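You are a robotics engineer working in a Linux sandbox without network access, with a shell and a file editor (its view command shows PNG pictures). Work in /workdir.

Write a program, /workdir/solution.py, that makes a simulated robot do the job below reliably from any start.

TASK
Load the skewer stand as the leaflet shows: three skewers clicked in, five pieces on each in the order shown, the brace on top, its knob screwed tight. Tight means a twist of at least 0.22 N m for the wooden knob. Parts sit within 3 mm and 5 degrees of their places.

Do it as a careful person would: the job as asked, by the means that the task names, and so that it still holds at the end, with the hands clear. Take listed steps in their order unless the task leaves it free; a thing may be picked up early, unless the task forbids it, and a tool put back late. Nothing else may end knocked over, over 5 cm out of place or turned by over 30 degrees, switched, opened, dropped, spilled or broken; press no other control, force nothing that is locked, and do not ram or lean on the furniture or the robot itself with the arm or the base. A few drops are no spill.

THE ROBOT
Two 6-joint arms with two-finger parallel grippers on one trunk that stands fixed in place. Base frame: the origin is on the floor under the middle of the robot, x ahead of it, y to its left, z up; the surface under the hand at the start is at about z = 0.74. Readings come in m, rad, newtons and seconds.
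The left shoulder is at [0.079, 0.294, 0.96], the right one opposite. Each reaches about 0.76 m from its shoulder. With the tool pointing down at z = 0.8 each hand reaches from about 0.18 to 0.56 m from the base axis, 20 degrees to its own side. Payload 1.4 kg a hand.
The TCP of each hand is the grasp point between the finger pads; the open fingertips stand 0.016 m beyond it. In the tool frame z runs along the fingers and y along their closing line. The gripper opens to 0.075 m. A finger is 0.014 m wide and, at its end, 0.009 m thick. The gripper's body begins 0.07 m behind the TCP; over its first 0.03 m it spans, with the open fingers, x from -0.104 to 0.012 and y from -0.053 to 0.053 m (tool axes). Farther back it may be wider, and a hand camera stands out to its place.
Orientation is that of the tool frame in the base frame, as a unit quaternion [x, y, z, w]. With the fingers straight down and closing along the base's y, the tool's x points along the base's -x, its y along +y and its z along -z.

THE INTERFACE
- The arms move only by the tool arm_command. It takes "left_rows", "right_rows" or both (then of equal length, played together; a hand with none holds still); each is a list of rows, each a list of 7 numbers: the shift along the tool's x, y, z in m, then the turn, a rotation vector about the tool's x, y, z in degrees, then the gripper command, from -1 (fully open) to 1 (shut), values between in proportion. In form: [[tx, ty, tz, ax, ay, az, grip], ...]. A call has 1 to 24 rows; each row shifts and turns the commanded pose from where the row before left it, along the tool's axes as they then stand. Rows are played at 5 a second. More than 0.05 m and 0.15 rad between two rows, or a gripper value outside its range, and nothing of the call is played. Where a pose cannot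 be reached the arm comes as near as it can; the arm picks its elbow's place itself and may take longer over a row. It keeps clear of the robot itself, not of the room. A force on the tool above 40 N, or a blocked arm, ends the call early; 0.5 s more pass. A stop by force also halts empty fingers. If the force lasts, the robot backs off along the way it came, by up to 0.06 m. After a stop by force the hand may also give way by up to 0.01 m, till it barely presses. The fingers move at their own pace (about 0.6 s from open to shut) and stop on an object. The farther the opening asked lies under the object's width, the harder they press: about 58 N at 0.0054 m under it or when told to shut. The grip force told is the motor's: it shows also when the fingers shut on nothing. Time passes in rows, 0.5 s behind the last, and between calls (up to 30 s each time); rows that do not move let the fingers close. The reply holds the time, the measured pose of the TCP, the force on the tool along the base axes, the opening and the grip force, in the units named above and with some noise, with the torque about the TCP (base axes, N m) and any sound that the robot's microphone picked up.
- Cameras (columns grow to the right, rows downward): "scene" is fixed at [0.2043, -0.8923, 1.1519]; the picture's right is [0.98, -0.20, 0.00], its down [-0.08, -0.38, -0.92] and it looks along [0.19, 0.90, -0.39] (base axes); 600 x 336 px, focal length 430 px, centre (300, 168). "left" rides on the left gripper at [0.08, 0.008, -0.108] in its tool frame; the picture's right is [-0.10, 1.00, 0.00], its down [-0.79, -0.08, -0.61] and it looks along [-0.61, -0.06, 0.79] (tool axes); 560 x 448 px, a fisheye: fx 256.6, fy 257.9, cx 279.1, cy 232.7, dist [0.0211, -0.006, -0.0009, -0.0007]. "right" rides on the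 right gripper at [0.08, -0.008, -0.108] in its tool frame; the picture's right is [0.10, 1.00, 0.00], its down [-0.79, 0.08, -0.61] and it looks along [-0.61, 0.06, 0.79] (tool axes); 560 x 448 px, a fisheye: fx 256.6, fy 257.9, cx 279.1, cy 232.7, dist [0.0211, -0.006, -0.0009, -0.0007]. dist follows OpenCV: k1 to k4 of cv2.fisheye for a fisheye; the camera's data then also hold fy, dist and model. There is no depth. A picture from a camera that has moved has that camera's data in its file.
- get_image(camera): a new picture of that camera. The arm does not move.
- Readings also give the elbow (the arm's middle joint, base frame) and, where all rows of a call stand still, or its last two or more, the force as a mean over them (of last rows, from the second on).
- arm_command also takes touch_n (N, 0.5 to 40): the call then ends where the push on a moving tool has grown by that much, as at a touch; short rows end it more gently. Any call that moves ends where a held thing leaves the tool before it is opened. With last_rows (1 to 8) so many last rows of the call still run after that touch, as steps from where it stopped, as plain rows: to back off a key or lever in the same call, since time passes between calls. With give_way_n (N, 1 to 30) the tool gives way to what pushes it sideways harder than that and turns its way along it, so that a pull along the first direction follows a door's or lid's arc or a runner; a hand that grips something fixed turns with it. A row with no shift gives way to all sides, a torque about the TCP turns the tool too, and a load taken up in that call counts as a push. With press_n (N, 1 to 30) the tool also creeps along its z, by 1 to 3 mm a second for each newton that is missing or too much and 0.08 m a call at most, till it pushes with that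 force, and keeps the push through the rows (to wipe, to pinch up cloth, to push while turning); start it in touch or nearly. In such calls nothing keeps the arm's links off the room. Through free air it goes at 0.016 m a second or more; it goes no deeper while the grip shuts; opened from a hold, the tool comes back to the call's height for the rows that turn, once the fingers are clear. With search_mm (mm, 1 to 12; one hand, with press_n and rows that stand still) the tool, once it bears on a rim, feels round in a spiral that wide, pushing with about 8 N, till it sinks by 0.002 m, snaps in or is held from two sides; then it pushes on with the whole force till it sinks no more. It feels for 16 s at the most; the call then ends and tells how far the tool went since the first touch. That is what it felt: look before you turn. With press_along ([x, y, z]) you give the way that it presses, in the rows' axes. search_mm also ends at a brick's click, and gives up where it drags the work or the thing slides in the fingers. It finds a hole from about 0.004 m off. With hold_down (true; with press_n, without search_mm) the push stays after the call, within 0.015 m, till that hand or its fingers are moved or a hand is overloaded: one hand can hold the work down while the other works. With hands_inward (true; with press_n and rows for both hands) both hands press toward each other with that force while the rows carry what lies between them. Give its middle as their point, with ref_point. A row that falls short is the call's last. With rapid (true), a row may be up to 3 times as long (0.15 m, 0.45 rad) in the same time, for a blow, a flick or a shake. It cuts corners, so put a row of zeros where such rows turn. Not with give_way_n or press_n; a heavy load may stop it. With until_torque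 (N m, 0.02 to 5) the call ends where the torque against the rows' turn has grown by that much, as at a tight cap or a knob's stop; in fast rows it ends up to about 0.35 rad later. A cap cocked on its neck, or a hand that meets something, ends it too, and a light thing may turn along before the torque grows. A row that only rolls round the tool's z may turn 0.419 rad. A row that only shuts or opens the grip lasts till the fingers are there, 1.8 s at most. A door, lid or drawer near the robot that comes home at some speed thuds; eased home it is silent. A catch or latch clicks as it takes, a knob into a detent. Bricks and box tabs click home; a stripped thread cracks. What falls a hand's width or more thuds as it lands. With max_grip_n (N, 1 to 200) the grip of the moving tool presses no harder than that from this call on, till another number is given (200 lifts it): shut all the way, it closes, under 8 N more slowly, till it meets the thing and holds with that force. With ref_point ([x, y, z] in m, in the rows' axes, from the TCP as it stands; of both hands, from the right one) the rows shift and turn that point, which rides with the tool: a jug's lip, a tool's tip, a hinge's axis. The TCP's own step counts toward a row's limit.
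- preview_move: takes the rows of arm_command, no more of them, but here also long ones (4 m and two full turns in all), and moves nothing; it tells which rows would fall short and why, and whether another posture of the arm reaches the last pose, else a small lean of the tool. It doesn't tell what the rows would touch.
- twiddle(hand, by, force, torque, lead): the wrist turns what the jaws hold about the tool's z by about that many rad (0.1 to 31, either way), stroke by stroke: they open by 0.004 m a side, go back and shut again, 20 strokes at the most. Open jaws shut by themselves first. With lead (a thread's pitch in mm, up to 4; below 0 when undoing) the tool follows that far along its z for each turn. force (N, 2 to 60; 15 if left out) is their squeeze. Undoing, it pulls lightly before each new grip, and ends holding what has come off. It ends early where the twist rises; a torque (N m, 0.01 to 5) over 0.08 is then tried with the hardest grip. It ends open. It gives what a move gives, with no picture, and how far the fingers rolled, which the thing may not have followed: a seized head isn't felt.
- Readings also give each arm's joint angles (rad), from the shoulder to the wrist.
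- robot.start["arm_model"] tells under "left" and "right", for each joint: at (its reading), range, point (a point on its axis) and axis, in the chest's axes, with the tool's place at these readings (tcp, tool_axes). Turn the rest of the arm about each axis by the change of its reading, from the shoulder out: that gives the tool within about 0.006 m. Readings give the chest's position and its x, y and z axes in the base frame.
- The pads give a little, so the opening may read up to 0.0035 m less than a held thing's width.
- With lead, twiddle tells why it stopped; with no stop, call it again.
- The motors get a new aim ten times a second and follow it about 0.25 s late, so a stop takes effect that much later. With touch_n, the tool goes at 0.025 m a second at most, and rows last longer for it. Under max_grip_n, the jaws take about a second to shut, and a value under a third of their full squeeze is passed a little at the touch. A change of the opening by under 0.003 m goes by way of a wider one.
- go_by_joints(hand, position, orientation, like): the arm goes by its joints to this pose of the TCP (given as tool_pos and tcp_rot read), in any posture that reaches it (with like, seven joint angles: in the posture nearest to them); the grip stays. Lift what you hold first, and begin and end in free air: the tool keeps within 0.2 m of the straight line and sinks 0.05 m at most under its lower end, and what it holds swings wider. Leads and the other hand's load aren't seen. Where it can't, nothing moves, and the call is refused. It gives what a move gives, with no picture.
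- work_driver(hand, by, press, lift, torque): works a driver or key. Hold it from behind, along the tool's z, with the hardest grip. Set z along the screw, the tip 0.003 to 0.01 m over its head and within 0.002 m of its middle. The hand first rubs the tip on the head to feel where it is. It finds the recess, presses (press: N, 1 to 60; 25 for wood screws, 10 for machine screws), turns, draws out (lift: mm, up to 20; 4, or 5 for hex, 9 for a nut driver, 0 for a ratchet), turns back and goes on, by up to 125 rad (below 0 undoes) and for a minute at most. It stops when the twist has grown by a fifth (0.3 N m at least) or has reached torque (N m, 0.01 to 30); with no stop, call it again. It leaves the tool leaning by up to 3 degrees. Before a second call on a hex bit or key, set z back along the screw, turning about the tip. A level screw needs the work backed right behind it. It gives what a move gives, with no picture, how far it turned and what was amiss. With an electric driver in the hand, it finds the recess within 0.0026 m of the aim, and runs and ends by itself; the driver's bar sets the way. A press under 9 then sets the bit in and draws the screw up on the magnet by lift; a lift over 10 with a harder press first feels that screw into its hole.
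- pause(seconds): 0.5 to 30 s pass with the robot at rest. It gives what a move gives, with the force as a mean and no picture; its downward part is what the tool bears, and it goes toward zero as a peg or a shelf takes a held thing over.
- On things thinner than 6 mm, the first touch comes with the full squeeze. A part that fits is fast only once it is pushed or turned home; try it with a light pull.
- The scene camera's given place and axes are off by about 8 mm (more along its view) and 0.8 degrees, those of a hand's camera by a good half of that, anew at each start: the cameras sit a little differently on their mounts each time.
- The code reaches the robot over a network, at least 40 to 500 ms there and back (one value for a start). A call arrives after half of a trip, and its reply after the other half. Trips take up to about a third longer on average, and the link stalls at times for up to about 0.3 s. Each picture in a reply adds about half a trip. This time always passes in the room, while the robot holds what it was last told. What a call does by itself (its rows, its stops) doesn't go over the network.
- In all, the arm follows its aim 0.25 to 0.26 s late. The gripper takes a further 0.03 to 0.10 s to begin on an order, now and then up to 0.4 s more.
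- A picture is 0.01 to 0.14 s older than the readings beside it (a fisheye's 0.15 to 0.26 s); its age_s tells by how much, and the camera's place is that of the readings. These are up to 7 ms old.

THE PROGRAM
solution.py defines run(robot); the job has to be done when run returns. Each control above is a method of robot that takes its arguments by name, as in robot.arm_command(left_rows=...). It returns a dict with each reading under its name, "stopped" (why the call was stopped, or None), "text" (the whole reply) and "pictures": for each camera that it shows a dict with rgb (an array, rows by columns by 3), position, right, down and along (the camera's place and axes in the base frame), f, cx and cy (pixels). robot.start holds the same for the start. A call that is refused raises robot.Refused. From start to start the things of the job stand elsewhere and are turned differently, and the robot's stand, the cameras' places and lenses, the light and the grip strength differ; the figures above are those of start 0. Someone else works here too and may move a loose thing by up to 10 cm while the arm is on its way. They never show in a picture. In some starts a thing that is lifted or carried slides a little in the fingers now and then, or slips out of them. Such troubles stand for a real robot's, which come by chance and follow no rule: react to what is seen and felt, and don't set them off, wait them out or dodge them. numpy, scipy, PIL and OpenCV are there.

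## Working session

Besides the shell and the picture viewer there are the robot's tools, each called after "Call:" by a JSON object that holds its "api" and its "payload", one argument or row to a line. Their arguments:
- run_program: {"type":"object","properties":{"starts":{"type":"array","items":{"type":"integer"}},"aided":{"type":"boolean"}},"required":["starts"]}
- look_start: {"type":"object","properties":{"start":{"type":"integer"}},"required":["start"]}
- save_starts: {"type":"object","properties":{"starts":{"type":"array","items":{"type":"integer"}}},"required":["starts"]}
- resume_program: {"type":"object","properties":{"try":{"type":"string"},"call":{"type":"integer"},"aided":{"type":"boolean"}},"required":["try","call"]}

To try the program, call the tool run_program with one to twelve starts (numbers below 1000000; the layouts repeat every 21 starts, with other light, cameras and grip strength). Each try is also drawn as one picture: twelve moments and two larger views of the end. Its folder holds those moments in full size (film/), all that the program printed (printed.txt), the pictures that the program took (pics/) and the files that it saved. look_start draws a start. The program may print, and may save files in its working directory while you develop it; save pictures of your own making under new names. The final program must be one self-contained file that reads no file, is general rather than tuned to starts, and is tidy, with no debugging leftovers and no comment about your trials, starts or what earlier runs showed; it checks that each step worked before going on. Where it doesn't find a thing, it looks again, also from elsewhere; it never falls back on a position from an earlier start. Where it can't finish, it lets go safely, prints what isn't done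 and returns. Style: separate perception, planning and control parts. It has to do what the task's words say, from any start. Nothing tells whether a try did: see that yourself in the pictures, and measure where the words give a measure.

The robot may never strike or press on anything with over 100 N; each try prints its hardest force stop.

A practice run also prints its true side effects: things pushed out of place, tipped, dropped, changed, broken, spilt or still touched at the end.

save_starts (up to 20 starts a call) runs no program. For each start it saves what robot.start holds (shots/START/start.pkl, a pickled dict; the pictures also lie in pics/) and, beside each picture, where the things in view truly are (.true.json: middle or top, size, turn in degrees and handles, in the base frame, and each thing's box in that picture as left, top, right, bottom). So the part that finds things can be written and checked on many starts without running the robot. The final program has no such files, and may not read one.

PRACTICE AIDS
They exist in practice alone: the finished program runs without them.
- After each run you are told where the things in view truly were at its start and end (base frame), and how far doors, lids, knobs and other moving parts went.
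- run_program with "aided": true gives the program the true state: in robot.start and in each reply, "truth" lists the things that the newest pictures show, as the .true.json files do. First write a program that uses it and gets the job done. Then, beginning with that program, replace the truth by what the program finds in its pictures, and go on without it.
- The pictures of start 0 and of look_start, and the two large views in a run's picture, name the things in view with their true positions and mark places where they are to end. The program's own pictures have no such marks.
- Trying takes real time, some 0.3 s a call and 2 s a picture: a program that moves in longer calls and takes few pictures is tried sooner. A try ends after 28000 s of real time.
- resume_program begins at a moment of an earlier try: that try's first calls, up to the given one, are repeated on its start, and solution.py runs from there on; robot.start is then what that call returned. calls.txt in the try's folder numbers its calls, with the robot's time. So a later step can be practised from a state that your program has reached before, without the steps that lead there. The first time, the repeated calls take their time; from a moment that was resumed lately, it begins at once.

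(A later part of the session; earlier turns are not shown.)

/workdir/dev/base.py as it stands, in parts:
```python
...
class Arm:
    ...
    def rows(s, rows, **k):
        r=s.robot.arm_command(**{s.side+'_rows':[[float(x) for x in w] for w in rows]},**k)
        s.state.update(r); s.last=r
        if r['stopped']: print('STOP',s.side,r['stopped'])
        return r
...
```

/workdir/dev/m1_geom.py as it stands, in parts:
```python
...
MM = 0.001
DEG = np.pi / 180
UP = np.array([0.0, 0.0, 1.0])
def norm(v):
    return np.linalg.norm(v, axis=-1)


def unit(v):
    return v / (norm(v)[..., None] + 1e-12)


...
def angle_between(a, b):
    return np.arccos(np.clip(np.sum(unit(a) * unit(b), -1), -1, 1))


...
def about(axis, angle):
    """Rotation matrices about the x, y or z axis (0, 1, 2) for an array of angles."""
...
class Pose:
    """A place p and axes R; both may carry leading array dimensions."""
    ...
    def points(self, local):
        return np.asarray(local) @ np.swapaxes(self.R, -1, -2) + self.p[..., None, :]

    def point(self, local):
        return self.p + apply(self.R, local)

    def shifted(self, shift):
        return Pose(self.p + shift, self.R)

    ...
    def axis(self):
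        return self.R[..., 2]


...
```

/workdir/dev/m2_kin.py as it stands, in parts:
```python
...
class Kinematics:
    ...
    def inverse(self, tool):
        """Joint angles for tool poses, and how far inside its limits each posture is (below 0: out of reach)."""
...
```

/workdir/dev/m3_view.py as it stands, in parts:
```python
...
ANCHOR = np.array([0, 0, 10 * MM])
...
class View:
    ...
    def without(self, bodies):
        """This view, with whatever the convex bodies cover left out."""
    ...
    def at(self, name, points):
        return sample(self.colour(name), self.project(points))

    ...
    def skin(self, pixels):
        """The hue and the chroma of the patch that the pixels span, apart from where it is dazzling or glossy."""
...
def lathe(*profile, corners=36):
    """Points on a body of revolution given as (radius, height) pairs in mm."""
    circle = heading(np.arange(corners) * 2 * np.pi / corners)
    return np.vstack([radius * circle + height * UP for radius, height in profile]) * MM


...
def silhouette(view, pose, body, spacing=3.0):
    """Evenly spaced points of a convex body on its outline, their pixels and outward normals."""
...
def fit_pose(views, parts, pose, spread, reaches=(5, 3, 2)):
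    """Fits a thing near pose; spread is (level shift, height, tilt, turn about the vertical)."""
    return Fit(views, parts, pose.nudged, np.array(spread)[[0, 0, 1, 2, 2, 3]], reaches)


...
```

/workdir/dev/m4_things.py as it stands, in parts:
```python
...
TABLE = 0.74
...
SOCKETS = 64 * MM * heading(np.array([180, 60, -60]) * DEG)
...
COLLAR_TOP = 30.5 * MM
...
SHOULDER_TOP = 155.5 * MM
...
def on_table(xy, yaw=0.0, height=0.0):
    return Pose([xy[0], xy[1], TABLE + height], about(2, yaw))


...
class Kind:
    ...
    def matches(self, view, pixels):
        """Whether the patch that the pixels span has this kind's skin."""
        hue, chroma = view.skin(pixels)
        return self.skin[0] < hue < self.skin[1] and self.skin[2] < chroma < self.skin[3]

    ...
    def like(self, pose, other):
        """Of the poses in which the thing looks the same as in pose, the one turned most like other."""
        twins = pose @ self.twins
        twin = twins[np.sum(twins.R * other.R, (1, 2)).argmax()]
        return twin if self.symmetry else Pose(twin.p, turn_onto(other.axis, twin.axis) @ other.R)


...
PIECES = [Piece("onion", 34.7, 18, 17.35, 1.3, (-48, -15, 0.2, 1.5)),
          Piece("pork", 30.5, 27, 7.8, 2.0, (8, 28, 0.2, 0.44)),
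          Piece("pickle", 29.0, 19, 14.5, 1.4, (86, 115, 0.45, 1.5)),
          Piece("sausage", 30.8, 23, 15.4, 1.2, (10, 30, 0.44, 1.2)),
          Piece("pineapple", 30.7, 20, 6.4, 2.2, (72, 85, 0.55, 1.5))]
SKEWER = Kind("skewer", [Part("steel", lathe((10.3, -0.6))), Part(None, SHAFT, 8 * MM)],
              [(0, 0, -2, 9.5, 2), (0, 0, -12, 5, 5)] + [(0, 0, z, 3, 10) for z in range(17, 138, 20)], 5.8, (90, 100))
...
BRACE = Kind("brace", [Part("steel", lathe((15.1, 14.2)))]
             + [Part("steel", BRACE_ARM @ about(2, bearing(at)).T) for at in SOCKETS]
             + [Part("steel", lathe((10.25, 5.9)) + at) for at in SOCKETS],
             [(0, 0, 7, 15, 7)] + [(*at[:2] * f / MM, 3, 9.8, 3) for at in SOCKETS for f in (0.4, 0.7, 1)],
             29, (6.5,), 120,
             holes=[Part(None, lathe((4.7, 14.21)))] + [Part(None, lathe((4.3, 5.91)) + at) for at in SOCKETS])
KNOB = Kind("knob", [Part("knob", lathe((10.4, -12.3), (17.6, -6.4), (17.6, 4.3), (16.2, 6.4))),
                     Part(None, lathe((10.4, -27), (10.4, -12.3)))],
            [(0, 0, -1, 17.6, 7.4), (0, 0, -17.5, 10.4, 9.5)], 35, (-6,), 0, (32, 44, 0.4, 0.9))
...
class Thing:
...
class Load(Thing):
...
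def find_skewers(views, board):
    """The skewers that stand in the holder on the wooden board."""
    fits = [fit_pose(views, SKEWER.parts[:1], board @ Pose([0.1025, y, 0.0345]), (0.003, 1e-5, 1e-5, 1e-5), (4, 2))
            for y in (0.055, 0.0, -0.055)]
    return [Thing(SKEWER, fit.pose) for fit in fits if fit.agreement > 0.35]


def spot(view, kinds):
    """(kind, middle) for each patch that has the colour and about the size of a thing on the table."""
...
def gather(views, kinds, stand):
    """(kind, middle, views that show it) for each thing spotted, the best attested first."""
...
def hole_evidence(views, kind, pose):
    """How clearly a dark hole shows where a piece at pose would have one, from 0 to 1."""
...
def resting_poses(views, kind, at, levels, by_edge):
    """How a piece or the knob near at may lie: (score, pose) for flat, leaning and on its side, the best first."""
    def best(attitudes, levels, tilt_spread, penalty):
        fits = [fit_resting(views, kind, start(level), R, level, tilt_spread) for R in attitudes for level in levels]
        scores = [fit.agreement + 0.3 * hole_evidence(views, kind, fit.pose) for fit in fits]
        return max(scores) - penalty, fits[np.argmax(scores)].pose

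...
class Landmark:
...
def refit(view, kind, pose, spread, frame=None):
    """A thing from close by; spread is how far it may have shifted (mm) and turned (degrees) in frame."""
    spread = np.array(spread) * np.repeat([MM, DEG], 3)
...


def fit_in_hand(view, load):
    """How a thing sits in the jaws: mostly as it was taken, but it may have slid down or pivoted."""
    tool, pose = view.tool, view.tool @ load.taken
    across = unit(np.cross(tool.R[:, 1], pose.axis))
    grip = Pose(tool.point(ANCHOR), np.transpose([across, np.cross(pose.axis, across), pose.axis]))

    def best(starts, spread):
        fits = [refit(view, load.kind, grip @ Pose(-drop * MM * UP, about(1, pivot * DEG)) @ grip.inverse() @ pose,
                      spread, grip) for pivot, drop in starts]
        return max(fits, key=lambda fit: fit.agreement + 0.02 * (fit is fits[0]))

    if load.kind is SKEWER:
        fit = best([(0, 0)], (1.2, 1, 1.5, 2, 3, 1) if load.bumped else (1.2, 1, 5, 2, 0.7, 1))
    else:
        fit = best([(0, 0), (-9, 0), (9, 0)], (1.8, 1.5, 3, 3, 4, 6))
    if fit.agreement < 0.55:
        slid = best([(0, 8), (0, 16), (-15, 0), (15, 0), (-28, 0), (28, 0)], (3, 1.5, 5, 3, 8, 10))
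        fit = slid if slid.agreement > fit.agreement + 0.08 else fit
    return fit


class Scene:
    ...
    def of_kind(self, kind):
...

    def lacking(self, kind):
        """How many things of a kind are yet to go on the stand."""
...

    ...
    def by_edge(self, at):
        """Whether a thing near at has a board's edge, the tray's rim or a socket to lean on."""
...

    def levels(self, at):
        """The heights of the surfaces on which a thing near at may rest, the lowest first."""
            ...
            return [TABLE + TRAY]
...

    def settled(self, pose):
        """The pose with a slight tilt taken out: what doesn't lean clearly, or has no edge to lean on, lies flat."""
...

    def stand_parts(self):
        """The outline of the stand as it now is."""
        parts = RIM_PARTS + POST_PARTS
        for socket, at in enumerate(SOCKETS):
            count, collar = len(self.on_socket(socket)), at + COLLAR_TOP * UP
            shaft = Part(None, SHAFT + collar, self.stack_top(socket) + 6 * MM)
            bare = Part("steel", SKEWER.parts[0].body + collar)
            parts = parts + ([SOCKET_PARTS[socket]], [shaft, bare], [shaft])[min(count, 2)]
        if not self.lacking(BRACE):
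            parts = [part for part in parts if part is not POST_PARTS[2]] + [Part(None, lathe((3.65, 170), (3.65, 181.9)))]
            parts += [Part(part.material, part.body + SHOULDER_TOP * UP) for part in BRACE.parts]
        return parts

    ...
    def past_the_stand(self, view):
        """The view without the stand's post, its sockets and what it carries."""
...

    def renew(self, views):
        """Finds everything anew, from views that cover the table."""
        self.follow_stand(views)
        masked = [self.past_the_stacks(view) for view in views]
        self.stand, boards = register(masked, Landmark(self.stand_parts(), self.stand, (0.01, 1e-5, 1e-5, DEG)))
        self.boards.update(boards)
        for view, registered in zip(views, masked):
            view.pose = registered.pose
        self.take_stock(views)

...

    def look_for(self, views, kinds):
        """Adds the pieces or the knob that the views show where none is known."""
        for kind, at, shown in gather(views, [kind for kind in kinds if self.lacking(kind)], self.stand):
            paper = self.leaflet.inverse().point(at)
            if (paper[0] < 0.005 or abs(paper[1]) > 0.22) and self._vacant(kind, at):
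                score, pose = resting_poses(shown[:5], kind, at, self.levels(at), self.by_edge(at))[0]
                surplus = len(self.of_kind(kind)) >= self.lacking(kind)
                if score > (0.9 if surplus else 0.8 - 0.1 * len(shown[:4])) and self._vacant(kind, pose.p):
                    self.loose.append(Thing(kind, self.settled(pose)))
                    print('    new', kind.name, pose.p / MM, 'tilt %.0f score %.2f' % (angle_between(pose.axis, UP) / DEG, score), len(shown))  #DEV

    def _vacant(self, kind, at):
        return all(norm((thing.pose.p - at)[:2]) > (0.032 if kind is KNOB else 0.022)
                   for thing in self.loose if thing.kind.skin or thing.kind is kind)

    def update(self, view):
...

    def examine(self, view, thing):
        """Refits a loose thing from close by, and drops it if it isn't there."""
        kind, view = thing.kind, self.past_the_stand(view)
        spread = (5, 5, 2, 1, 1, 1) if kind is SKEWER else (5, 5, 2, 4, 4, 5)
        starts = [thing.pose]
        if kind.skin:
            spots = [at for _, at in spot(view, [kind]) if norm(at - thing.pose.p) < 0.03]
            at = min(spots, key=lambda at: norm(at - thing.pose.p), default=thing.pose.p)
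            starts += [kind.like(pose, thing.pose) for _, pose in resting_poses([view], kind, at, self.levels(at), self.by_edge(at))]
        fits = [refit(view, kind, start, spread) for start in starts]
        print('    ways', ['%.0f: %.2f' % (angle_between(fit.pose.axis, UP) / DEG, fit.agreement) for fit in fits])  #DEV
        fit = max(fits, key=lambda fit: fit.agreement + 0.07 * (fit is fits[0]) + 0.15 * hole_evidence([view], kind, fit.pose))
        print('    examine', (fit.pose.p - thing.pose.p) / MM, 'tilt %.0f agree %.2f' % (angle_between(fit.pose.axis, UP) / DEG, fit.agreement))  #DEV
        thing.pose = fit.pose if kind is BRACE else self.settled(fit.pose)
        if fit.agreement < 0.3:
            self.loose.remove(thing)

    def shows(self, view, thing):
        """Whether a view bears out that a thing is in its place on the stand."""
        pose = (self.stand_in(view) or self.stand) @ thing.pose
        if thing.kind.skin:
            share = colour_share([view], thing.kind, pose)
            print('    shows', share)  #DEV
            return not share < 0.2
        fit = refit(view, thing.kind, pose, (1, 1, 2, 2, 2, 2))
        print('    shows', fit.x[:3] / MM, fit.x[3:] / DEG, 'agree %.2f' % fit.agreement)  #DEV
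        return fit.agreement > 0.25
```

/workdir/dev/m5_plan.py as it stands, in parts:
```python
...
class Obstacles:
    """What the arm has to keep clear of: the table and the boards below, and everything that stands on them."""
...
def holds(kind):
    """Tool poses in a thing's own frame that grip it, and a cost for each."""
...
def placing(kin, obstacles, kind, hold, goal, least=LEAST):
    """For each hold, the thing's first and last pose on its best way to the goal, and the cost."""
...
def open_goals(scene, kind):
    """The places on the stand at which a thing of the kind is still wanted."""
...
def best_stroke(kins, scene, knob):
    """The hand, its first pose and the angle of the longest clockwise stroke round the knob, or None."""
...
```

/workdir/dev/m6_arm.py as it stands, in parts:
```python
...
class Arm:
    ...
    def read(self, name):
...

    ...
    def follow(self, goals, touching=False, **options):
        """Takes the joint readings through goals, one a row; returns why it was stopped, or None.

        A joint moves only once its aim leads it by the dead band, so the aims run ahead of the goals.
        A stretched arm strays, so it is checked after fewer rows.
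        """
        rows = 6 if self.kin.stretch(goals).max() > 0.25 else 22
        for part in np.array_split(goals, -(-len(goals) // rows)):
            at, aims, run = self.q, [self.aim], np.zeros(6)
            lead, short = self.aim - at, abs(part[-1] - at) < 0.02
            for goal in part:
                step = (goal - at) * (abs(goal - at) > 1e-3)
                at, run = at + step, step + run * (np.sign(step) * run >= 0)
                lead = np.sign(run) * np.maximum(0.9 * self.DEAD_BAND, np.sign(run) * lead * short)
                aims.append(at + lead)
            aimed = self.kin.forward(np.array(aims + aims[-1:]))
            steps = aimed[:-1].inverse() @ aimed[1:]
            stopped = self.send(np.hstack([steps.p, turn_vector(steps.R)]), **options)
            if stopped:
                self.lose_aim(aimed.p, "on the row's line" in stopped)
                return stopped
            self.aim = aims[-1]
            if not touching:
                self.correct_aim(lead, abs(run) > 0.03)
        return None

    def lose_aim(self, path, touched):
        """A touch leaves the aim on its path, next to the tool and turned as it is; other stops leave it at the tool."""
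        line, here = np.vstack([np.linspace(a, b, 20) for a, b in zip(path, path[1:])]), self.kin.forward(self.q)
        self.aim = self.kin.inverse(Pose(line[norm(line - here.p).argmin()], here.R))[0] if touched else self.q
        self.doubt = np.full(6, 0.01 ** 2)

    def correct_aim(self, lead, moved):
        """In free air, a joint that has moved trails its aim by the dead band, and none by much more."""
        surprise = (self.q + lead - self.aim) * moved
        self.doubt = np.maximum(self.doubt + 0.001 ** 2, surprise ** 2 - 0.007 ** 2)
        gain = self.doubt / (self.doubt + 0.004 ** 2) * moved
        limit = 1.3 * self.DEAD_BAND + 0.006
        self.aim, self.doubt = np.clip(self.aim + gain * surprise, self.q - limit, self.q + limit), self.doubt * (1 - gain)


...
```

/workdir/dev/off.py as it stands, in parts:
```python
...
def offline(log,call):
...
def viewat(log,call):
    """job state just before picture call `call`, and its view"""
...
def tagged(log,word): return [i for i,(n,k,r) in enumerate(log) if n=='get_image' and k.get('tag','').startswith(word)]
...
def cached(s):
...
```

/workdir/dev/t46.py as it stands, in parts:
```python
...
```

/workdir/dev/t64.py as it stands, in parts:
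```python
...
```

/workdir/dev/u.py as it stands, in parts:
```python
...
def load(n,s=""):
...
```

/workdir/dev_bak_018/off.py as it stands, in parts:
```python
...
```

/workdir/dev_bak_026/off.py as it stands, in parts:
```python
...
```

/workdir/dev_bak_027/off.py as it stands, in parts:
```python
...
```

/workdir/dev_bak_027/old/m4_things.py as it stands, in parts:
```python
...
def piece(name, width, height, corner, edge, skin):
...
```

View /workdir/v/a.png

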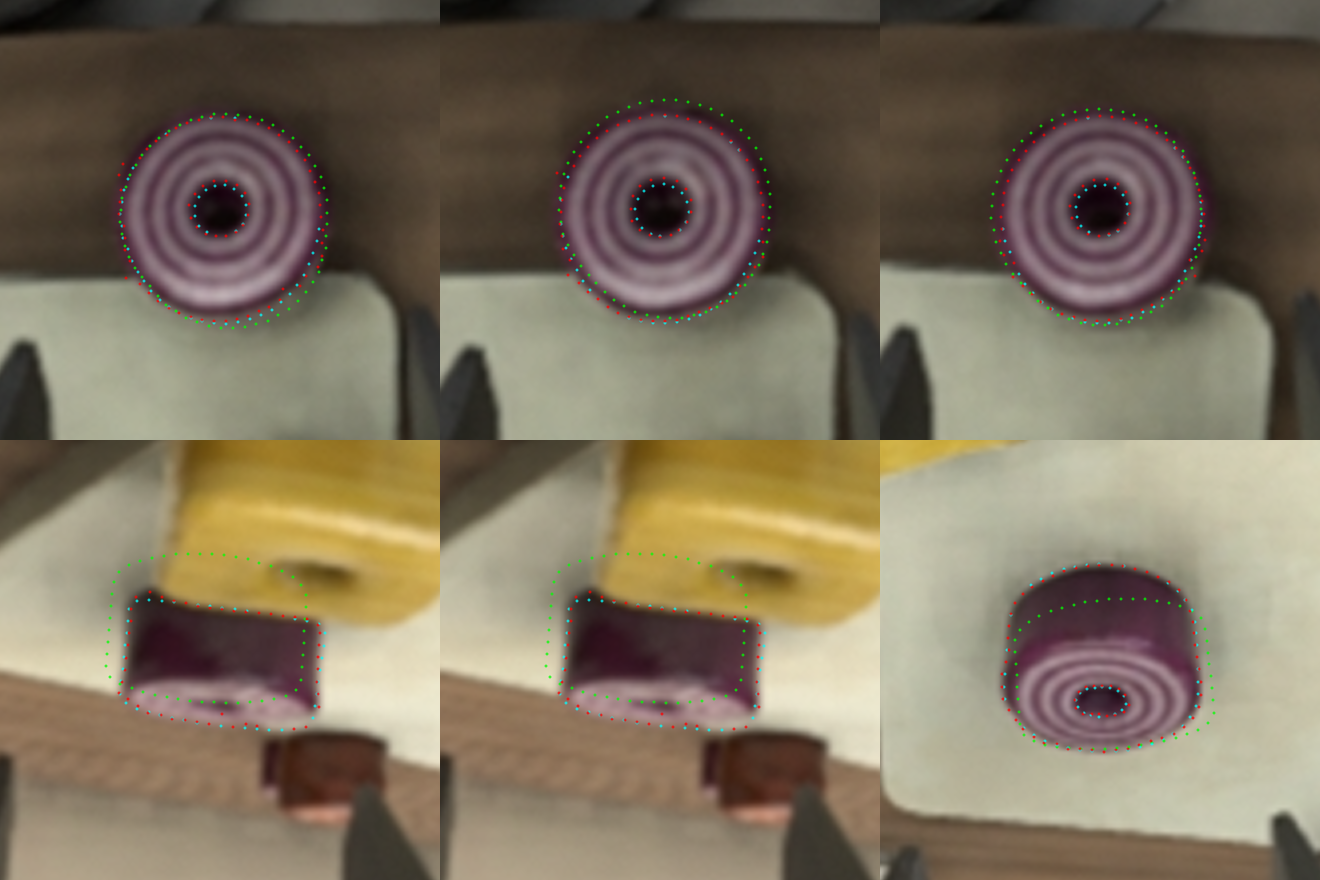

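```bash
cd /workdir/dev; cat t42.py; python t42.py 27 60 25 36; grep -h "^    at " ../runs/02[07]_*/printed.txt | awk -F'err' '{print $2}' | tr -d '[]' | awk '{n=sqrt($1*$1+$2*$2+$3*$3); print n}' | sort -n | awk '{a[NR]=$1} END{print NR,a[int(NR*.5)],a[int(NR*.9)],a[NR]}'; grep -h "gap .* held" ../runs/02[07]_*/printed.txt | awk -F'held' '{print $2}' | tr -d '[]' | awk '{n=sqrt($1*$1+$2*$2+$3*$3); print n}' | sort -n | awk '{a[NR]=$1} END{print NR,a[int(NR*.5)],a[int(NR*.9)],a[NR]}'
```

```text
from off import *
import sys
log=load(int(sys.argv[1]),sys.argv[2]);a,b=int(sys.argv[3]),int(sys.argv[4])
for c in range(a,b):
    n,k,r=log[c]
    if 'follow' not in k: print(c,n,k.get('tag'));continue
    side,q0,lead0,doubt,G,q1,lead1=k['follow'];job=offline(log,c-1);kin=job.hands[side].kin
    P=kin.forward(q0+lead0)
    for row in k[side+'_rows']: P=P@Pose(row[:3],turn(np.array(row[3:6])*DEG))
    print(c,side,len(k[side+'_rows']),{x:k[x] for x in k if x in('touch_n',)},'clock',r['clock'],'lead0',lead0*1e3,'\n   goal',G[-1],'miss',(q1-G[-1])*1e3,'\n   aim end',P.p,'got',np.array(r[side+'_tool_pos']),'F',r[side+'_contact_force'],[l for l in r['text'].splitlines() if not l.startswith(('left','right','chest','clock','stops'))])
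25 left 12 {} clock 61.9 lead0 [ 3.616  8.246 -8.713 -5.938 -4.98  -8.854] 
   goal [-0.227  0.012  1.784  1.382  1.568 -0.204] miss [-9.629 -2.28  -8.511 13.187  5.261 -5.335] 
   aim end [0.272 0.36  0.99 ] got [0.275 0.361 0.992] F [2.3, -0.3, 0.0] []
26 right 10 {} clock 64.7 lead0 [ 3.064  6.146 -7.8    9.301  9.11   8.719] 
   goal [0.045 0.669 1.138 1.017 1.575 0.111] miss [-7.381 -0.684  0.084 -4.662 -5.692 -7.758] 
   aim end [ 0.532 -0.273  0.925] got [ 0.53  -0.278  0.926] F [-1.6, -1.0, -0.6] []
27 get_image hover skewer
28 right 5 {} clock 66.8 lead0 [ 9.998 10.42  -9.964 -2.777 11.722  9.966] 
   goal [0.042 0.714 1.164 0.945 1.573 0.107] miss [-3.6   -2.258  2.043 -3.889 -4.39   1.275] 
   aim end [ 0.536 -0.275  0.894] got [ 0.538 -0.277  0.901] F [-1.1, -0.1, 0.4] []
29 right 4 {'touch_n': 12} clock 68.7 lead0 [ 7.719 11.633  7.857 -3.324 10.222  3.729] 
   goal [0.04  0.755 1.177 0.89  1.573 0.105] miss [ -2.044  14.805 -11.429  11.573   1.088  -0.243] 
   aim end [ 0.542 -0.276  0.873] got [ 0.543 -0.277  0.876] F [-1.0, 0.1, 1.0] []
30 get_image at skewer
31 right 3 {'touch_n': 12} clock 70.6 lead0 [ 6.206  8.628 20.3   -8.135  8.483 -4.695] 
   goal [0.041 0.777 1.136 0.925 1.575 0.108] miss [  1.216  -6.68  -10.26   -7.143  -1.817   2.337] 
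   aim end [ 0.546 -0.273  0.878] got [ 0.55  -0.275  0.886] F [-1.7, 0.0, -0.3] []
32 right 6 {} clock 72.7 lead0 [ 4.99  16.58   0.36  13.443  1.     3.063] 
   goal [0.046 0.687 1.079 1.048 1.574 0.113] miss [ -0.582   1.029  -6.924 -13.259  -0.131   5.599] 
   aim end [ 0.536 -0.273  0.941] got [ 0.539 -0.273  0.937] F [1.6, -0.1, 0.0] []
33 right 4 {'touch_n': 15} clock 74.4 lead0 [  4.792 -10.405  -5.253   7.786   6.34   -0.475] 
   goal [0.045 0.698 0.975 1.122 1.574 0.119] miss [ 0.    -5.436 -4.876  0.286  0.     0.   ] 
   aim end [ 0.54  -0.274  0.954] got [ 0.54  -0.273  0.96 ] F [-1.1, 0.2, -0.8] []
34 right 3 {} clock 76.6 lead0 [ 0.    15.336 -6.396  6.153  0.     0.   ] 
   goal [0.046 0.697 1.083 1.059 1.578 0.108] miss [-3.57  -3.837  3.251  1.894 -3.614 -0.427] 
   aim end [ 0.53  -0.276  0.919] got [ 0.529 -0.276  0.928] F [0.3, 0.1, 0.4] []
35 get_image hover skewer
78 2.85666 5.45936 8.75295
76 2.11343 4.48778 6.88792
```

```bash
cd /workdir/dev; cat t29.py; python - <<'E'
from off import *
for rs in [(18,0),(18,7),(20,44),(20,53),(20,56),(27,46)]:
    log=load(*rs);c=tagged(log,'over')[5];print(rs,bool(log[c][2].get('truth')),len(tagged(log,'over')))
E
```

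```text
# in-hand fits against the truth (aided logs)
from off import *
import sys
res={}
for r,s in eval(sys.argv[1]):
  log=load(r,s);taken=None;lastat=None;ats=tagged(log,'at ')
  for c in tagged(log,'over'):
    job,h,v=viewat(log,c);S=job.scene;kind=h.load.kind
    ca=max(a for a in ats if a<c)
    if ca!=lastat: lastat=ca;taken=getattr(h.load,'taken',h.load.pose);n=0
    n+=1
    if n>3 or kind in (KNOB,): continue
    f=fit_in_hand(v,Load(kind,taken))
    if kind is SKEWER: print(c,'skewer',f.x[:3]/MM,f.x[3:]/DEG,'%.2f'%f.agreement);continue
    T=log[c][2]['truth'];c0=[t for t in T if kind.name in t['name']]
    if not c0: continue
    got=min(c0,key=lambda t:norm(np.array(t['centre'])-h.tool.p))
    if norm(np.array(got['centre'])-h.tool.p)>0.05: continue
    st=np.array([t['centre'] for t in T if 'stand' in t['name']][0])*[1,1,0]+[0,0,TABLE]
    vv=v.without([(v.tool@taken).points(p.body) for p in kind.parts])
    g=fit_pose([vv],S.stand_parts(),S.stand,(4*MM,3*MM,0.5*DEG,1*DEG),(8,4,2,2))
    ctr=np.array(got['centre'])
    if kind is BRACE: ctr=ctr-0.016*heading(np.array((got['yaw']-90)*DEG))-0.007*UP
    true=g.pose.point(ctr-st);ahead=unit((true-v.pose.p)*[1,1,0]);e=(f.pose.p-true)/MM;e=np.array([e@ahead,e@np.cross(ahead,UP),e[2]])
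    e0=((v.tool@taken).p-true)/MM
    print(c,kind.name[:6].ljust(6),h.side[0],'tilt %2d'%(angle_between(h.tool.axis,-UP)/DEG),'err',e.round(1),'taken err',np.round([e0@ahead,e0@np.cross(ahead,UP),e0[2]],1),'agree %.2f'%f.agreement,'lean %.0f true %s'%(angle_between(f.pose.axis,UP)/DEG,got['tilt']))
    res.setdefault(kind.name,[]).append(e)
for k,e in res.items(): print(k,np.mean(e,0).round(1),np.std(e,0).round(1))
(18, 0) True 42
(18, 7) True 65
(20, 44) True 45
(20, 53) True 16
(20, 56) True 40
(27, 46) False 16
```

```bash
cd /workdir/dev; cat > t65.py <<'E'
from off import *
out=[]
for r,s in [(18,0),(18,7),(20,44),(20,53),(20,56),(27,46),(27,60),(27,62)]:
  log=load(r,s);lastat=None;ats=tagged(log,'at ')
  for c in tagged(log,'over'):
    job,h,v=viewat(log,c);S=job.scene;kind=h.load.kind
    ca=max(a for a in ats if a<c)
    if ca!=lastat: lastat=ca;taken=getattr(h.load,'taken',h.load.pose);n=0
    n+=1
    if kind not in PIECES or n>(5 if r==27 else 2): continue
    T=log[c][2].get('truth') or [];c0=[t for t in T if kind.name in t['name']];true=tilt=None
    got=c0 and min(c0,key=lambda t:norm(np.array(t['centre'])-h.tool.p))
    if got and norm(np.array(got['centre'])-h.tool.p)<0.05:
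        st=np.array([t['centre'] for t in T if 'stand' in t['name']][0])*[1,1,0]+[0,0,TABLE]
        vv=v.without([(v.tool@taken).points(p.body) for p in kind.parts])
        g=fit_pose([vv],S.stand_parts(),S.stand,(4*MM,3*MM,0.25*DEG,0.25*DEG),(8,4,2,2))
        true=g.pose.p+np.array(got['centre'])-st;tilt=min(got['tilt'],180-got['tilt'])
    tool=v.tool;pose=tool@taken;across = unit(np.cross(tool.R[:, 1], pose.axis))
    grip = Pose(tool.point(ANCHOR), np.transpose([across, np.cross(pose.axis, across), pose.axis]))
    fits=[]
    for pivot in (0,-9,9):
        f=refit(v,kind,grip @ Pose(np.zeros(3), about(1, pivot * DEG)) @ grip.inverse() @ pose,(1.8,1.5,3,3,4,6),grip)
        facing=unit(v.pose.p-f.pose.p)@f.pose.axis;z=np.sign(facing)*kind.height/2/MM
        hole,flesh=(v.at('shade',f.pose.points(lathe((rr,z),corners=10))).mean() for rr in (1.5,8))
        ahead=unit((f.pose.p-v.pose.p)*[1,1,0])
        fits.append(dict(a=f.agreement,piv=pivot+f.x[4]/DEG,facing=abs(facing),hole=hole-flesh,lean=np.arccos(abs(f.pose.axis[2]))/DEG,err=None if true is None else (f.pose.p-true)@ahead/MM))
    out.append((r,s,c,kind.name,tilt,fits))
pickle.dump(out,open('cache/inhand.pkl','wb'))
E
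python t65.py; python - <<'E'
import pickle,numpy as np
out=pickle.load(open('/workdir/dev/cache/inhand.pkl','rb'));print(len(out))
for r,s,c,k,tilt,F in out:
    b=int(np.argmax([f['a']+.02*(i==0) for i,f in enumerate(F)]))
    if abs(F[b]['piv']-F[0]['piv'])>3 or abs(F[0]['piv'])>6:
        print(r,s,c,k[:5],'true',tilt,'b',b,' | '.join('a%.2f p%.0f l%.0f f%.2f h%.2f e%s'%(f['a'],f['piv'],f['lean'],f['facing'],f['hole'],f['err'] and round(f['err'],1)) for f in (F[0],F[b])))
for name,pick in dict(first=lambda F:F[0],cur=lambda F:F[int(np.argmax([f['a']+.02*(i==0) for i,f in enumerate(F)]))],b06=lambda F:F[int(np.argmax([f['a']+.06*(i==0) for i,f in enumerate(F)]))]).items():
    e=np.array([(pick(F)['err'],pick(F)['lean']-t) for *_,t,F in out if t is not None]);print(name,len(e),e.mean(0).round(2),e.std(0).round(2),abs(e).max(0).round(1))
E
```

```text
153
18 7 232 pork true 1 b 2 a0.75 p0 l1 f0.31 h1.26 e0.3 | a0.80 p9 l10 f0.17 h-0.00 e2.3
20 53 112 onion true 1 b 2 a0.76 p-1 l1 f0.38 h1.12 e-0.3 | a0.78 p7 l7 f0.26 h1.09 e-1.0
27 46 178 pork true None b 1 a0.88 p2 l2 f0.06 h0.02 eNone | a0.90 p-4 l5 f0.16 h-0.00 eNone
27 46 180 pork true None b 1 a0.77 p2 l6 f0.06 h-0.00 eNone | a0.82 p-4 l0 f0.15 h-0.01 eNone
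27 60 212 pork true None b 2 a0.74 p1 l1 f0.31 h0.56 eNone | a0.81 p12 l12 f0.14 h0.15 eNone
27 60 217 pork true None b 2 a0.75 p1 l0 f0.31 h0.52 eNone | a0.81 p12 l11 f0.14 h0.21 eNone
27 60 221 pork true None b 2 a0.75 p2 l1 f0.30 h0.60 eNone | a0.79 p12 l12 f0.13 h0.14 eNone
first 118 [ 0.21 -0.26] [1.41 1.02] [3.7 3. ]
cur 118 [ 0.15 -0.07] [1.46 1.46] [3.7 8.5]
b06 118 [ 0.17 -0.23] [1.43 1.08] [3.7 3.5]
```

```bash
cd /workdir/dev; grep -h "lowered" ../runs/018_*/printed.txt ../runs/02[07]_*/printed.txt | tr -d '[]' | awk '$4>30{n=sqrt($6*$6+$7*$7); printf "%.1f(%s/%s) ", n,$2,$4}' | tr ' ' '\n' | sort -n | tail -12 | tr '\n' ' '; echo; grep -h "shows" ../runs/018_*/printed.txt ../runs/02[07]_*/printed.txt | awk 'NF==2{print $2}' | sort -n | head -12 | tr '\n' ' '; python - <<'E'
from off import *
import io
for rs,calls in (((27,62),(60,90)),((19,7),(0,999))):
    log=load(*rs);cs=[c for c in tagged(log,'search') if calls[0]<c<calls[1]][:12]
    V=[viewat(log,c)[2] for c in cs];S=offline(log,cs[-1]+1).scene if cs[-1]+2<len(log) else offline(log,cs[-1]).scene
    V=[S.past_the_stand(v) for v in V]
    for parts in (SKEWER.parts[:1],SKEWER.parts[1:]):
        print(rs,[round(fit_pose(V, parts, S.boards['wood'] @ Pose([0.1025, y, 0.0345]), (0.003, 1e-5, 1e-5, 1e-5), (4, 2)).agreement,2) for y in (0.055, 0.0, -0.055)])
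E
```

```text
2.3(74.0/79.0) 2.3(75.8/79.0) 2.4(52.9/56.0) 2.6(91.2/95.0) 2.8(1.4/87.0) 3.3(80.6/79.0) 3.4(57.6/56.0) 3.5(1.7/31.5) 4.3(99.7/95.0) 6.7(1.7/95.0) 21.6(68.0/95.0) 23.9(68.8/95.0) 
0.09873061 0.34093544 0.46659124 0.5939256 0.6396249 0.69787127 0.7147453 0.71527606 0.7200396 0.7293532 0.7429331 0.7479358 (27, 62) [0.0, 0.0, 0.34]
(27, 62) [0.07, 0.12, 0.37]
(19, 7) [0.01, 0.0, 0.0]
(19, 7) [0.12, 0.03, 0.04]
```

```bash
cd /workdir/dev; python - <<'E'
s=open('m4_things.py').read()
s=s.replace("for fit in fits if fit.agreement > 0.35]","for fit in fits if fit.agreement > 0.15]")
s=s.replace('''        fit = best([(0, 0), (-9, 0), (9, 0)], (1.8, 1.5, 3, 3, 4, 6))
    if fit.agreement < 0.55:
        slid = best([(0, 8), (0, 16), (-15, 0), (15, 0), (-28, 0), (28, 0)], (3, 1.5, 5, 3, 8, 10))
        fit = slid if slid.agreement > fit.agreement + 0.08 else fit
''','''        fit = best([(0, 0)], (1.8, 1.5, 3, 3, 4, 6))
    if fit.agreement < 0.62:
        slid = best([(0, 8), (0, 16), (-12, 0), (12, 0), (-26, 0), (26, 0)], (3, 1.5, 5, 3, 8, 10))
        fit = slid if slid.agreement > fit.agreement + 0.1 else fit
''')
s=s.replace("key=lambda fit: fit.agreement + 0.02 * (fit is fits[0]))\n\n    if load.kind","key=lambda fit: fit.agreement)\n\n    if load.kind")
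a=s.index('    def look_for(self');b=s.index('    def _vacant')
s=s[:a]+'''    def look_for(self, views, kinds):
        """Adds the pieces or the knob that the views show where none is known."""
        finds = []
        for kind, at, shown in gather(views, [kind for kind in kinds if self.lacking(kind)], self.stand):
            paper = self.leaflet.inverse().point(at)
            if (paper[0] < 0.005 or abs(paper[1]) > 0.22) and self._vacant(kind, at):
                score, pose = resting_poses(shown[:5], kind, at, self.levels(at), self.by_edge(at))[0]
                finds.append((score + 0.1 * len(shown[:4]), score, Thing(kind, self.settled(pose))))
        for attested, score, thing in sorted(finds, key=lambda find: -find[0]):
            surplus = len(self.of_kind(thing.kind)) >= self.lacking(thing.kind)
            if (score > 0.9 if surplus else attested > 0.8) and self._vacant(thing.kind, thing.pose.p):
                self.loose.append(thing)
                print('    new', thing.kind.name, thing.pose.p / MM, 'tilt %.0f score %.2f %.0f' % (angle_between(thing.pose.axis, UP) / DEG, score, (attested - score) * 10))  #DEV

'''+s[b:]
a=s.index('    def examine(self');b=s.index('    def shows(self')
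s=s[:a]+'''    def examine(self, view, thing):
        """Refits a loose thing from close by, and drops it if it isn't there or is something else."""
        kind, view = thing.kind, self.past_the_others(view, thing)
        spread = (5, 5, 2, 1, 1, 1) if kind is SKEWER else (5, 5, 2, 4, 4, 5)
        starts = [thing.pose]
        if kind.skin:
            spots = [at for _, at in spot(view, [kind]) if norm(at - thing.pose.p) < 0.03]
            at = min(spots, key=lambda at: norm(at - thing.pose.p), default=thing.pose.p)
            starts += [kind.like(pose, thing.pose)
                       for _, pose in resting_poses([view], kind, at, self.levels(at), self.by_edge(at))]
        fits = [refit(view, kind, start, spread) for start in starts]
        print('    ways', ['%.0f: %.2f' % (angle_between(fit.pose.axis, UP) / DEG, fit.agreement) for fit in fits])  #DEV

        def merit(fit):
            unpropped = 0.5 < abs(fit.pose.axis[2]) < 0.96 and not self.by_edge(fit.pose.p)
            return fit.agreement + 0.07 * (fit is fits[0]) + 0.15 * (hole_evidence([view], kind, fit.pose) - unpropped)

        fit = max(fits, key=merit)
        was = thing.pose  #DEV
        thing.pose = fit.pose if kind is BRACE else self.grounded(view, kind, self.settled(fit.pose))
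        print('    examine', (thing.pose.p - was.p) / MM, 'tilt %.0f agree %.2f' % (angle_between(fit.pose.axis, UP) / DEG, fit.agreement))  #DEV
        outline = silhouette(view, fit.pose, 0.85 * kind.body)[1]
        looks = [piece for piece in PIECES if kind in PIECES and piece.matches(view, outline)]
        if fit.agreement < 0.3 or looks and kind not in looks:
            print('    looks', [k.name for k in looks], view.skin(outline))  #DEV
            self.loose.remove(thing)
            self.loose += [Thing(other, thing.pose) for other in looks if other is not kind and self.lacking(other)]

'''+s[b:]
s=s.replace('''    def stand_parts(self):''','''    def grounded(self, view, kind, pose):
        """The pose, slid along the line of sight (which one view tells least well) toward resting on what is below."""
        bottom, sight = pose.points(kind.body)[:, 2].min(), unit(pose.p - view.pose.p)
        gap = min((bottom - level for level in self.levels(pose.p)), key=abs)
        return pose.shifted(-gap * sight[2] / (0.25 + sight[2] ** 2) * sight) if kind.skin and abs(gap) < 0.009 else pose

    def stand_parts(self):''')
s=s.replace('''    def renew(self, views):''','''    def past_the_others(self, view, thing):
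        """The view without the stand and the pieces that lie nearer than a thing."""
        distance = norm(thing.pose.p - view.pose.p) - 0.01
        return self.past_the_stand(view).without([other.pose.points(1.15 * other.kind.body) for other in self.loose
                                                  if other.kind.skin and norm(other.pose.p - view.pose.p) < distance])

    def renew(self, views):''')
open('m4_things.py','w').write(s)

s=open('m6_arm.py').read()
s=s.replace('''                self.lose_aim(aimed.p, "on the row's line" in stopped)
''','''                self.aim, self.doubt = self.q, np.full(6, 0.01 ** 2)
''')
a=s.index('    def lose_aim');b=s.index('    def correct_aim')
s=s[:a]+s[b:]
s=s.replace('''        A stretched arm strays, so it is checked after fewer rows.
''','''        A stretched arm strays, so it is checked after fewer rows. A stop leaves the aim at the tool.
''')
open('m6_arm.py','w').write(s)
E
python t64.py "[(27,62,[155,187,398]),(27,60,[134,141,204])]"; python t46.py "[(18,0),(18,7),(20,44),(20,53),(20,56)]" | grep -v "was 0 .*tilt [0-9] agree 0.[5-9].* tilt 0 " | cut -c1-230
```

```text
    ways ['22: 0.67', '10: 0.59']
    examine [ 0.129 -1.052 -1.869] tilt 22 agree 0.67
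156 [199.574 226.813 755.076] [199.703 225.761 753.207] lowest -1.1429025801752424 tool tilt 17
    ways ['22: 0.64', '1: 0.69']
    examine [ 2.16  -1.146 -1.862] tilt 22 agree 0.64
188 [198.547 227.384 755.018] [200.707 226.238 753.157] lowest -1.267195165403745 tool tilt 16
    ways ['20: 0.69', '8: 0.61']
    examine [ 0.665  0.18  -2.329] tilt 20 agree 0.69
398 [199.497 226.845 754.848] [200.162 227.026 752.519] lowest -1.4393605415236044 tool tilt 20
    ways ['2: 0.78', '11: 0.76', '2: 0.77', '88: 0.35']
    examine [2.952 5.598 3.065] tilt 2 agree 0.78
135 [563.717 135.52  759.426] [566.669 141.119 762.491] lowest 13.49101319328927 tool tilt 50
    ways ['5: 0.69', '2: 0.91']
    examine [ 1.898 -1.914 -4.979] tilt 2 agree 0.91
139 [561.884 138.015 764.565] [563.782 136.101 759.586] lowest 10.585707959154034 tool tilt 31
    ways ['2: 0.68', '2: 0.68', '2: 0.69', '89: 0.70']
    examine [ 6.145  0.96  -0.742] tilt 2 agree 0.68
204 [455.85  340.162 752.767] [461.995 341.121 752.025] lowest -1.4753487843515156 tool tilt 38
18 0 140 onion was 20 ways ['19: 0.76', '19: 0.76', '84: 0.80', '9: 0.57'] examine [ 1.588 -0.949 -1.038] tilt 19 agree 0.76 | [-7.  5. -0.] tilt 20 1s
18 0 340 sausage was 20 ways ['22: 0.79', '13: 0.70', '82: 0.48', '24: 0.78'] examine [-0.065 4.308 0.582] tilt 22 agree 0.79 | [-8. 10.  1.] tilt 21 1s
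18 7 277 pickle was 18 ways ['21: 0.79', '21: 0.81', '75: 0.68', '7: 0.49'] examine [ 0.825 -0.049 -0.042] tilt 21 agree 0.79 | [17.  2.  0.] tilt 22 1s
18 7 463 pineapple was 20 ways ['28: 0.39', '3: 0.84'] examine [-0.494 16.345 -3.786] tilt 3 agree 0.84 | [16.  2.  0.] tilt 0 0s
18 7 608 knob was 0 ways ['2: 0.73', '67: 0.65', '141: 0.46', '175: 0.40'] examine [ 1.293 -1.578 0.515] tilt 2 agree 0.73 |  1s
20 44 182 pork was 12 ways ['4: 0.76', '0: 0.77', '3: 0.78', '82: 0.68'] examine [-3.57 -0.657 -0.727] tilt 4 agree 0.76 | [10. -6.  1.] tilt 0 1s
20 44 201 pork was 25 ways ['20: 0.84', '19: 0.83', '3: 0.68', '85: 0.79'] examine [-3.03 4.445 -0.94 ] tilt 20 agree 0.84 | [10. -6. -1.] tilt 22 1s
20 44 282 pickle was 27 ways ['27: 0.75', '27: 0.72', '88: 0.57', '8: 0.47'] examine [ 0.937 -2.569 -0.808] tilt 27 agree 0.75 | [  8. -16.  -1.] tilt 28 1s
20 44 415 pineapple was 15 ways ['3: 0.86', '2: 0.89'] examine [-2.196 0.104 -4.039] tilt 3 agree 0.86 | [118.  51.  -0.] tilt 0 0s
20 44 475 knob was 0 ways ['1: 0.92', '56: 0.44', '25: 0.41', '27: 0.29'] examine [-2.613 -1.384 -1.13 ] tilt 1 agree 0.92 |  1s
20 53 224 sausage was 20 ways ['5: 0.81', '2: 0.87', '2: 0.87', '94: 0.72'] examine [-3.016 2.965 -0.461] tilt 5 agree 0.81 | [-11.  -6.   0.] tilt 0 0s
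20 53 228 sausage was 21 ways ['4: 0.85', '3: 0.86', '4: 0.86', '98: 0.45'] examine [-1.871 1.036 0.327] tilt 4 agree 0.85 | [-10.  -8.   1.] tilt 0 1s
20 53 232 sausage was 18 ways ['4: 0.87', '2: 0.88', '2: 0.88', '92: 0.72'] examine [-0.347 -0.603 -1.627] tilt 4 agree 0.87 | [-10.  -9.   1.] tilt 0 1s
20 53 236 sausage was 21 ways ['11: 0.79', '2: 0.88', '2: 0.88', '92: 0.71'] examine [ 0.132 0.312 -1.088] tilt 2 agree 0.88 | [-8. -6.  1.] tilt 0 0s
20 53 240 sausage was 20 ways ['7: 0.81', '2: 0.89', '3: 0.89', '92: 0.68'] examine [-0.531 -0.29 -0.996] tilt 3 agree 0.89 | [-9. -9.  1.] tilt 0 1s
20 53 244 sausage was 20 ways ['4: 0.84', '2: 0.85', '43: 0.46', '83: 0.51'] examine [-0.526 3.244 0.137] tilt 4 agree 0.84 | [-10.  -7.   1.] tilt 0 1s
20 53 259 pork was 92 ways ['99: 0.20', '91: 0.89', '178: 0.52', '7: 0.63'] examine [ 5.208 -18.427 0.579] tilt 91 agree 0.89 | [-10.  -6.   0.] tilt 90 1s
20 56 405 knob was 180 ways ['179: 0.72', '175: 0.22', '69: 0.39', '154: 0.32'] examine [ 2.518 0.044 -0.255] tilt 179 agree 0.72 |  1s
20 56 420 knob was 70 ways ['71: 0.12', '88: 0.58', '172: 0.38', '171: 0.32'] examine [ -4.606 -21.286 -0.712] tilt 88 agree 0.58 |  1s
20 56 423 knob was 78 ways ['82: 0.55', '82: 0.60', '180: 0.30', '177: 0.34'] examine [-3.406 -8.792 -0.312] tilt 82 agree 0.55 |  1s
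20 56 437 knob was 0 ways ['0: 0.88', '78: 0.61', '0: 0.89', '31: 0.28'] examine [-2.451 6.785 1.63 ] tilt 0 agree 0.88 |  1s
```

```bash
cd /workdir/dev; cat > t66.py <<'E'
from off import *
K,S=cached(0)
S.loose=[];S.boards={k:v.shifted([0,0,-0.5]) for k,v in S.boards.items()};S.leaflet=S.leaflet.shifted([0.5,0,0])
def worst(kind,fitted):
    S.fitted=fitted;hold,awk=holds(kind);O=Obstacles(S);w=[]
    for g in open_goals(S,kind):
        w.append([(placing(k,O,kind,hold,g)[2]+awk).min() for k in K.values()])
    return np.array(w)
sk=[Thing(SKEWER,Pose(a+COLLAR_TOP*UP)) for a in SOCKETS]
for y in (0.03,-0.02,-0.07,-0.12,-0.17,-0.22):
    line=''
    for x in np.arange(0.27,0.58,0.03):
        S.stand=on_table([x,y]);a=worst(SKEWER,[]);b=worst(PIECES[1],sk);c=worst(BRACE,sk);d=worst(KNOB,sk+[Thing(BRACE,Pose(SHOULDER_TOP*UP))])
        st=best_stroke(K,S,S.stand.p+0.2*UP)
        line+=' |%3.1f %3.1f %3.1f %3.1f'%(a[:,1].max(),b.min(1).max(),max(c[:,1].max(),d[:,1].max()),st[2] if st else 0)
    print('%5.2f'%y,line)
E
python t66.py
```

```text
 0.03  |0.1 1.4 0.2 3.3 |0.1 1.1 0.2 3.3 |0.2 1.1 0.2 3.5 |0.3 1.2 0.3 3.3 |0.4 1.2 0.4 3.5 |0.4 1.3 0.6 2.6 |0.8 1.3 0.8 2.6 |1.0 1.3 1.0 1.9 |1.5 1.4 1.2 1.4 |2.1 1.6 2.1 0.0 |3.3 1.8 3.1 0.0
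-0.02  |0.0 1.4 0.1 3.5 |0.0 1.1 0.1 3.3 |0.1 1.1 0.2 3.3 |0.1 1.2 0.2 3.5 |0.2 1.2 0.2 3.5 |0.3 1.3 0.3 2.4 |0.4 1.3 0.5 2.3 |0.6 1.3 0.6 2.1 |0.9 1.4 0.8 1.4 |1.1 1.6 1.1 0.0 |2.0 1.8 2.5 0.0
-0.07  |0.0 1.7 0.1 3.3 |0.0 1.2 0.1 3.3 |0.0 1.1 0.1 3.3 |0.0 1.1 0.2 3.3 |0.1 1.2 0.2 3.3 |0.1 1.3 0.2 3.5 |0.3 1.3 0.3 2.8 |0.4 1.4 0.5 2.4 |0.6 1.6 0.7 1.9 |0.8 1.7 1.1 1.2 |1.0 1.9 1.5 0.0
-0.12  |0.1 1.4 0.1 3.5 |0.0 1.2 0.1 3.3 |0.0 1.1 0.1 3.5 |0.0 1.1 0.1 3.5 |0.0 1.1 0.2 3.3 |0.1 1.1 0.2 3.3 |0.1 1.3 0.2 3.3 |0.3 1.6 0.3 2.4 |0.4 1.8 0.5 2.3 |0.6 1.9 0.7 1.7 |0.8 2.2 0.9 0.0
-0.17  |0.0 1.2 0.1 3.5 |0.0 1.1 0.1 3.3 |0.0 1.1 0.1 3.3 |0.0 1.1 0.1 3.5 |0.0 1.1 0.1 3.5 |0.0 1.1 0.2 3.3 |0.1 1.2 0.2 3.3 |0.2 1.3 0.3 2.8 |0.3 1.5 0.4 2.3 |0.4 1.8 0.6 2.3 |0.6 2.0 0.9 1.6
-0.22  |0.1 1.2 0.1 3.5 |0.0 1.1 0.1 3.5 |0.0 1.1 0.1 3.3 |0.0 1.0 0.1 3.3 |0.0 1.0 0.1 3.3 |0.0 1.1 0.1 3.5 |0.0 1.1 0.2 3.5 |0.1 1.3 0.2 3.5 |0.3 1.5 0.3 2.4 |0.4 1.5 0.5 2.4 |0.5 1.8 0.8 1.7
```

```bash
cd /workdir/dev; cat t47.py t33.py; python - <<'E'
from off import *
K,S=cached(0)
for k in K.values(): print(k.base)
log=load(20,53)
for c in (172,173,174,175):
    n,k,r=log[c];print(c,n,r.get('left_finger_gap'),r.get('right_finger_gap'),r.get('stopped'),r.get('clock'))
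E
```

```text
# planner feasibility for a piece that fell in / near the tray
from off import *
import sys
rng=np.random.default_rng(int(sys.argv[2]));K,S0=cached(int(sys.argv[1]));print(S0.stand.p)
res=[]
for trial in range(int(sys.argv[3])):
    K,S=cached(int(sys.argv[1]));layer=rng.integers(5);kind=PIECES[layer]
    for k in [SKEWER]+PIECES[:layer]:
        S.fitted+=[Thing(k,Pose(at)) for at in S.seats(k)];S.loose=[t for t in S.loose if t.kind is not k]
    seats=S.seats(kind);skip=rng.integers(3);S.fitted+=[Thing(kind,Pose(at)) for i,at in enumerate(seats) if i!=skip];S.loose=[t for t in S.loose if t.kind is not kind]
    lying=rng.random()<0.5
    while True:
        xy=SOCKETS[skip]+np.r_[rng.normal(0,0.04,2),0]
        if norm(xy)<0.083 and norm(xy)>0.023 and norm(xy-SOCKETS).min()>0.028: break
    R=about(2,rng.uniform(0,6.28))@about(1,np.pi/2*lying);p=S.stand.point(xy)+(TRAY-lowest(kind,R))*UP
    S.loose.append(Thing(kind,Pose(p,R)));t=time.time();tr=next_transfer(K,S,kind)
    print(kind.name,'lying' if lying else 'flat','r %.0f az %.0f sock %.0f'%(norm(xy)/MM,bearing(p-S.stand.p)/DEG,norm(xy-SOCKETS).min()/MM),tr and (tr.side,tr.thing.kind.name,round(tr.cost,1),'stand' if tr.goal.seat else 'table'),'%.0fs'%(time.time()-t),flush=True)
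from off import *
from t23 import dry
import sys
for s in map(int,sys.argv[1:]):
    K,S=cached(s);t=time.time();print(s,' '.join(dry(K,S,False)),'%.0fs'%(time.time()-t),flush=True)
[0.06  0.3   0.919]
[ 0.06  -0.3    0.919]
172 arm_command 0.0294 0.049 None 339.8
173 arm_command 0.0 0.049 stopped in row 13 (left hand): the held thing left the tool; the commanded pose is now the measured one 343.4
174 arm_command 0.075 0.049 None 346.7
175 get_image None None None None
```

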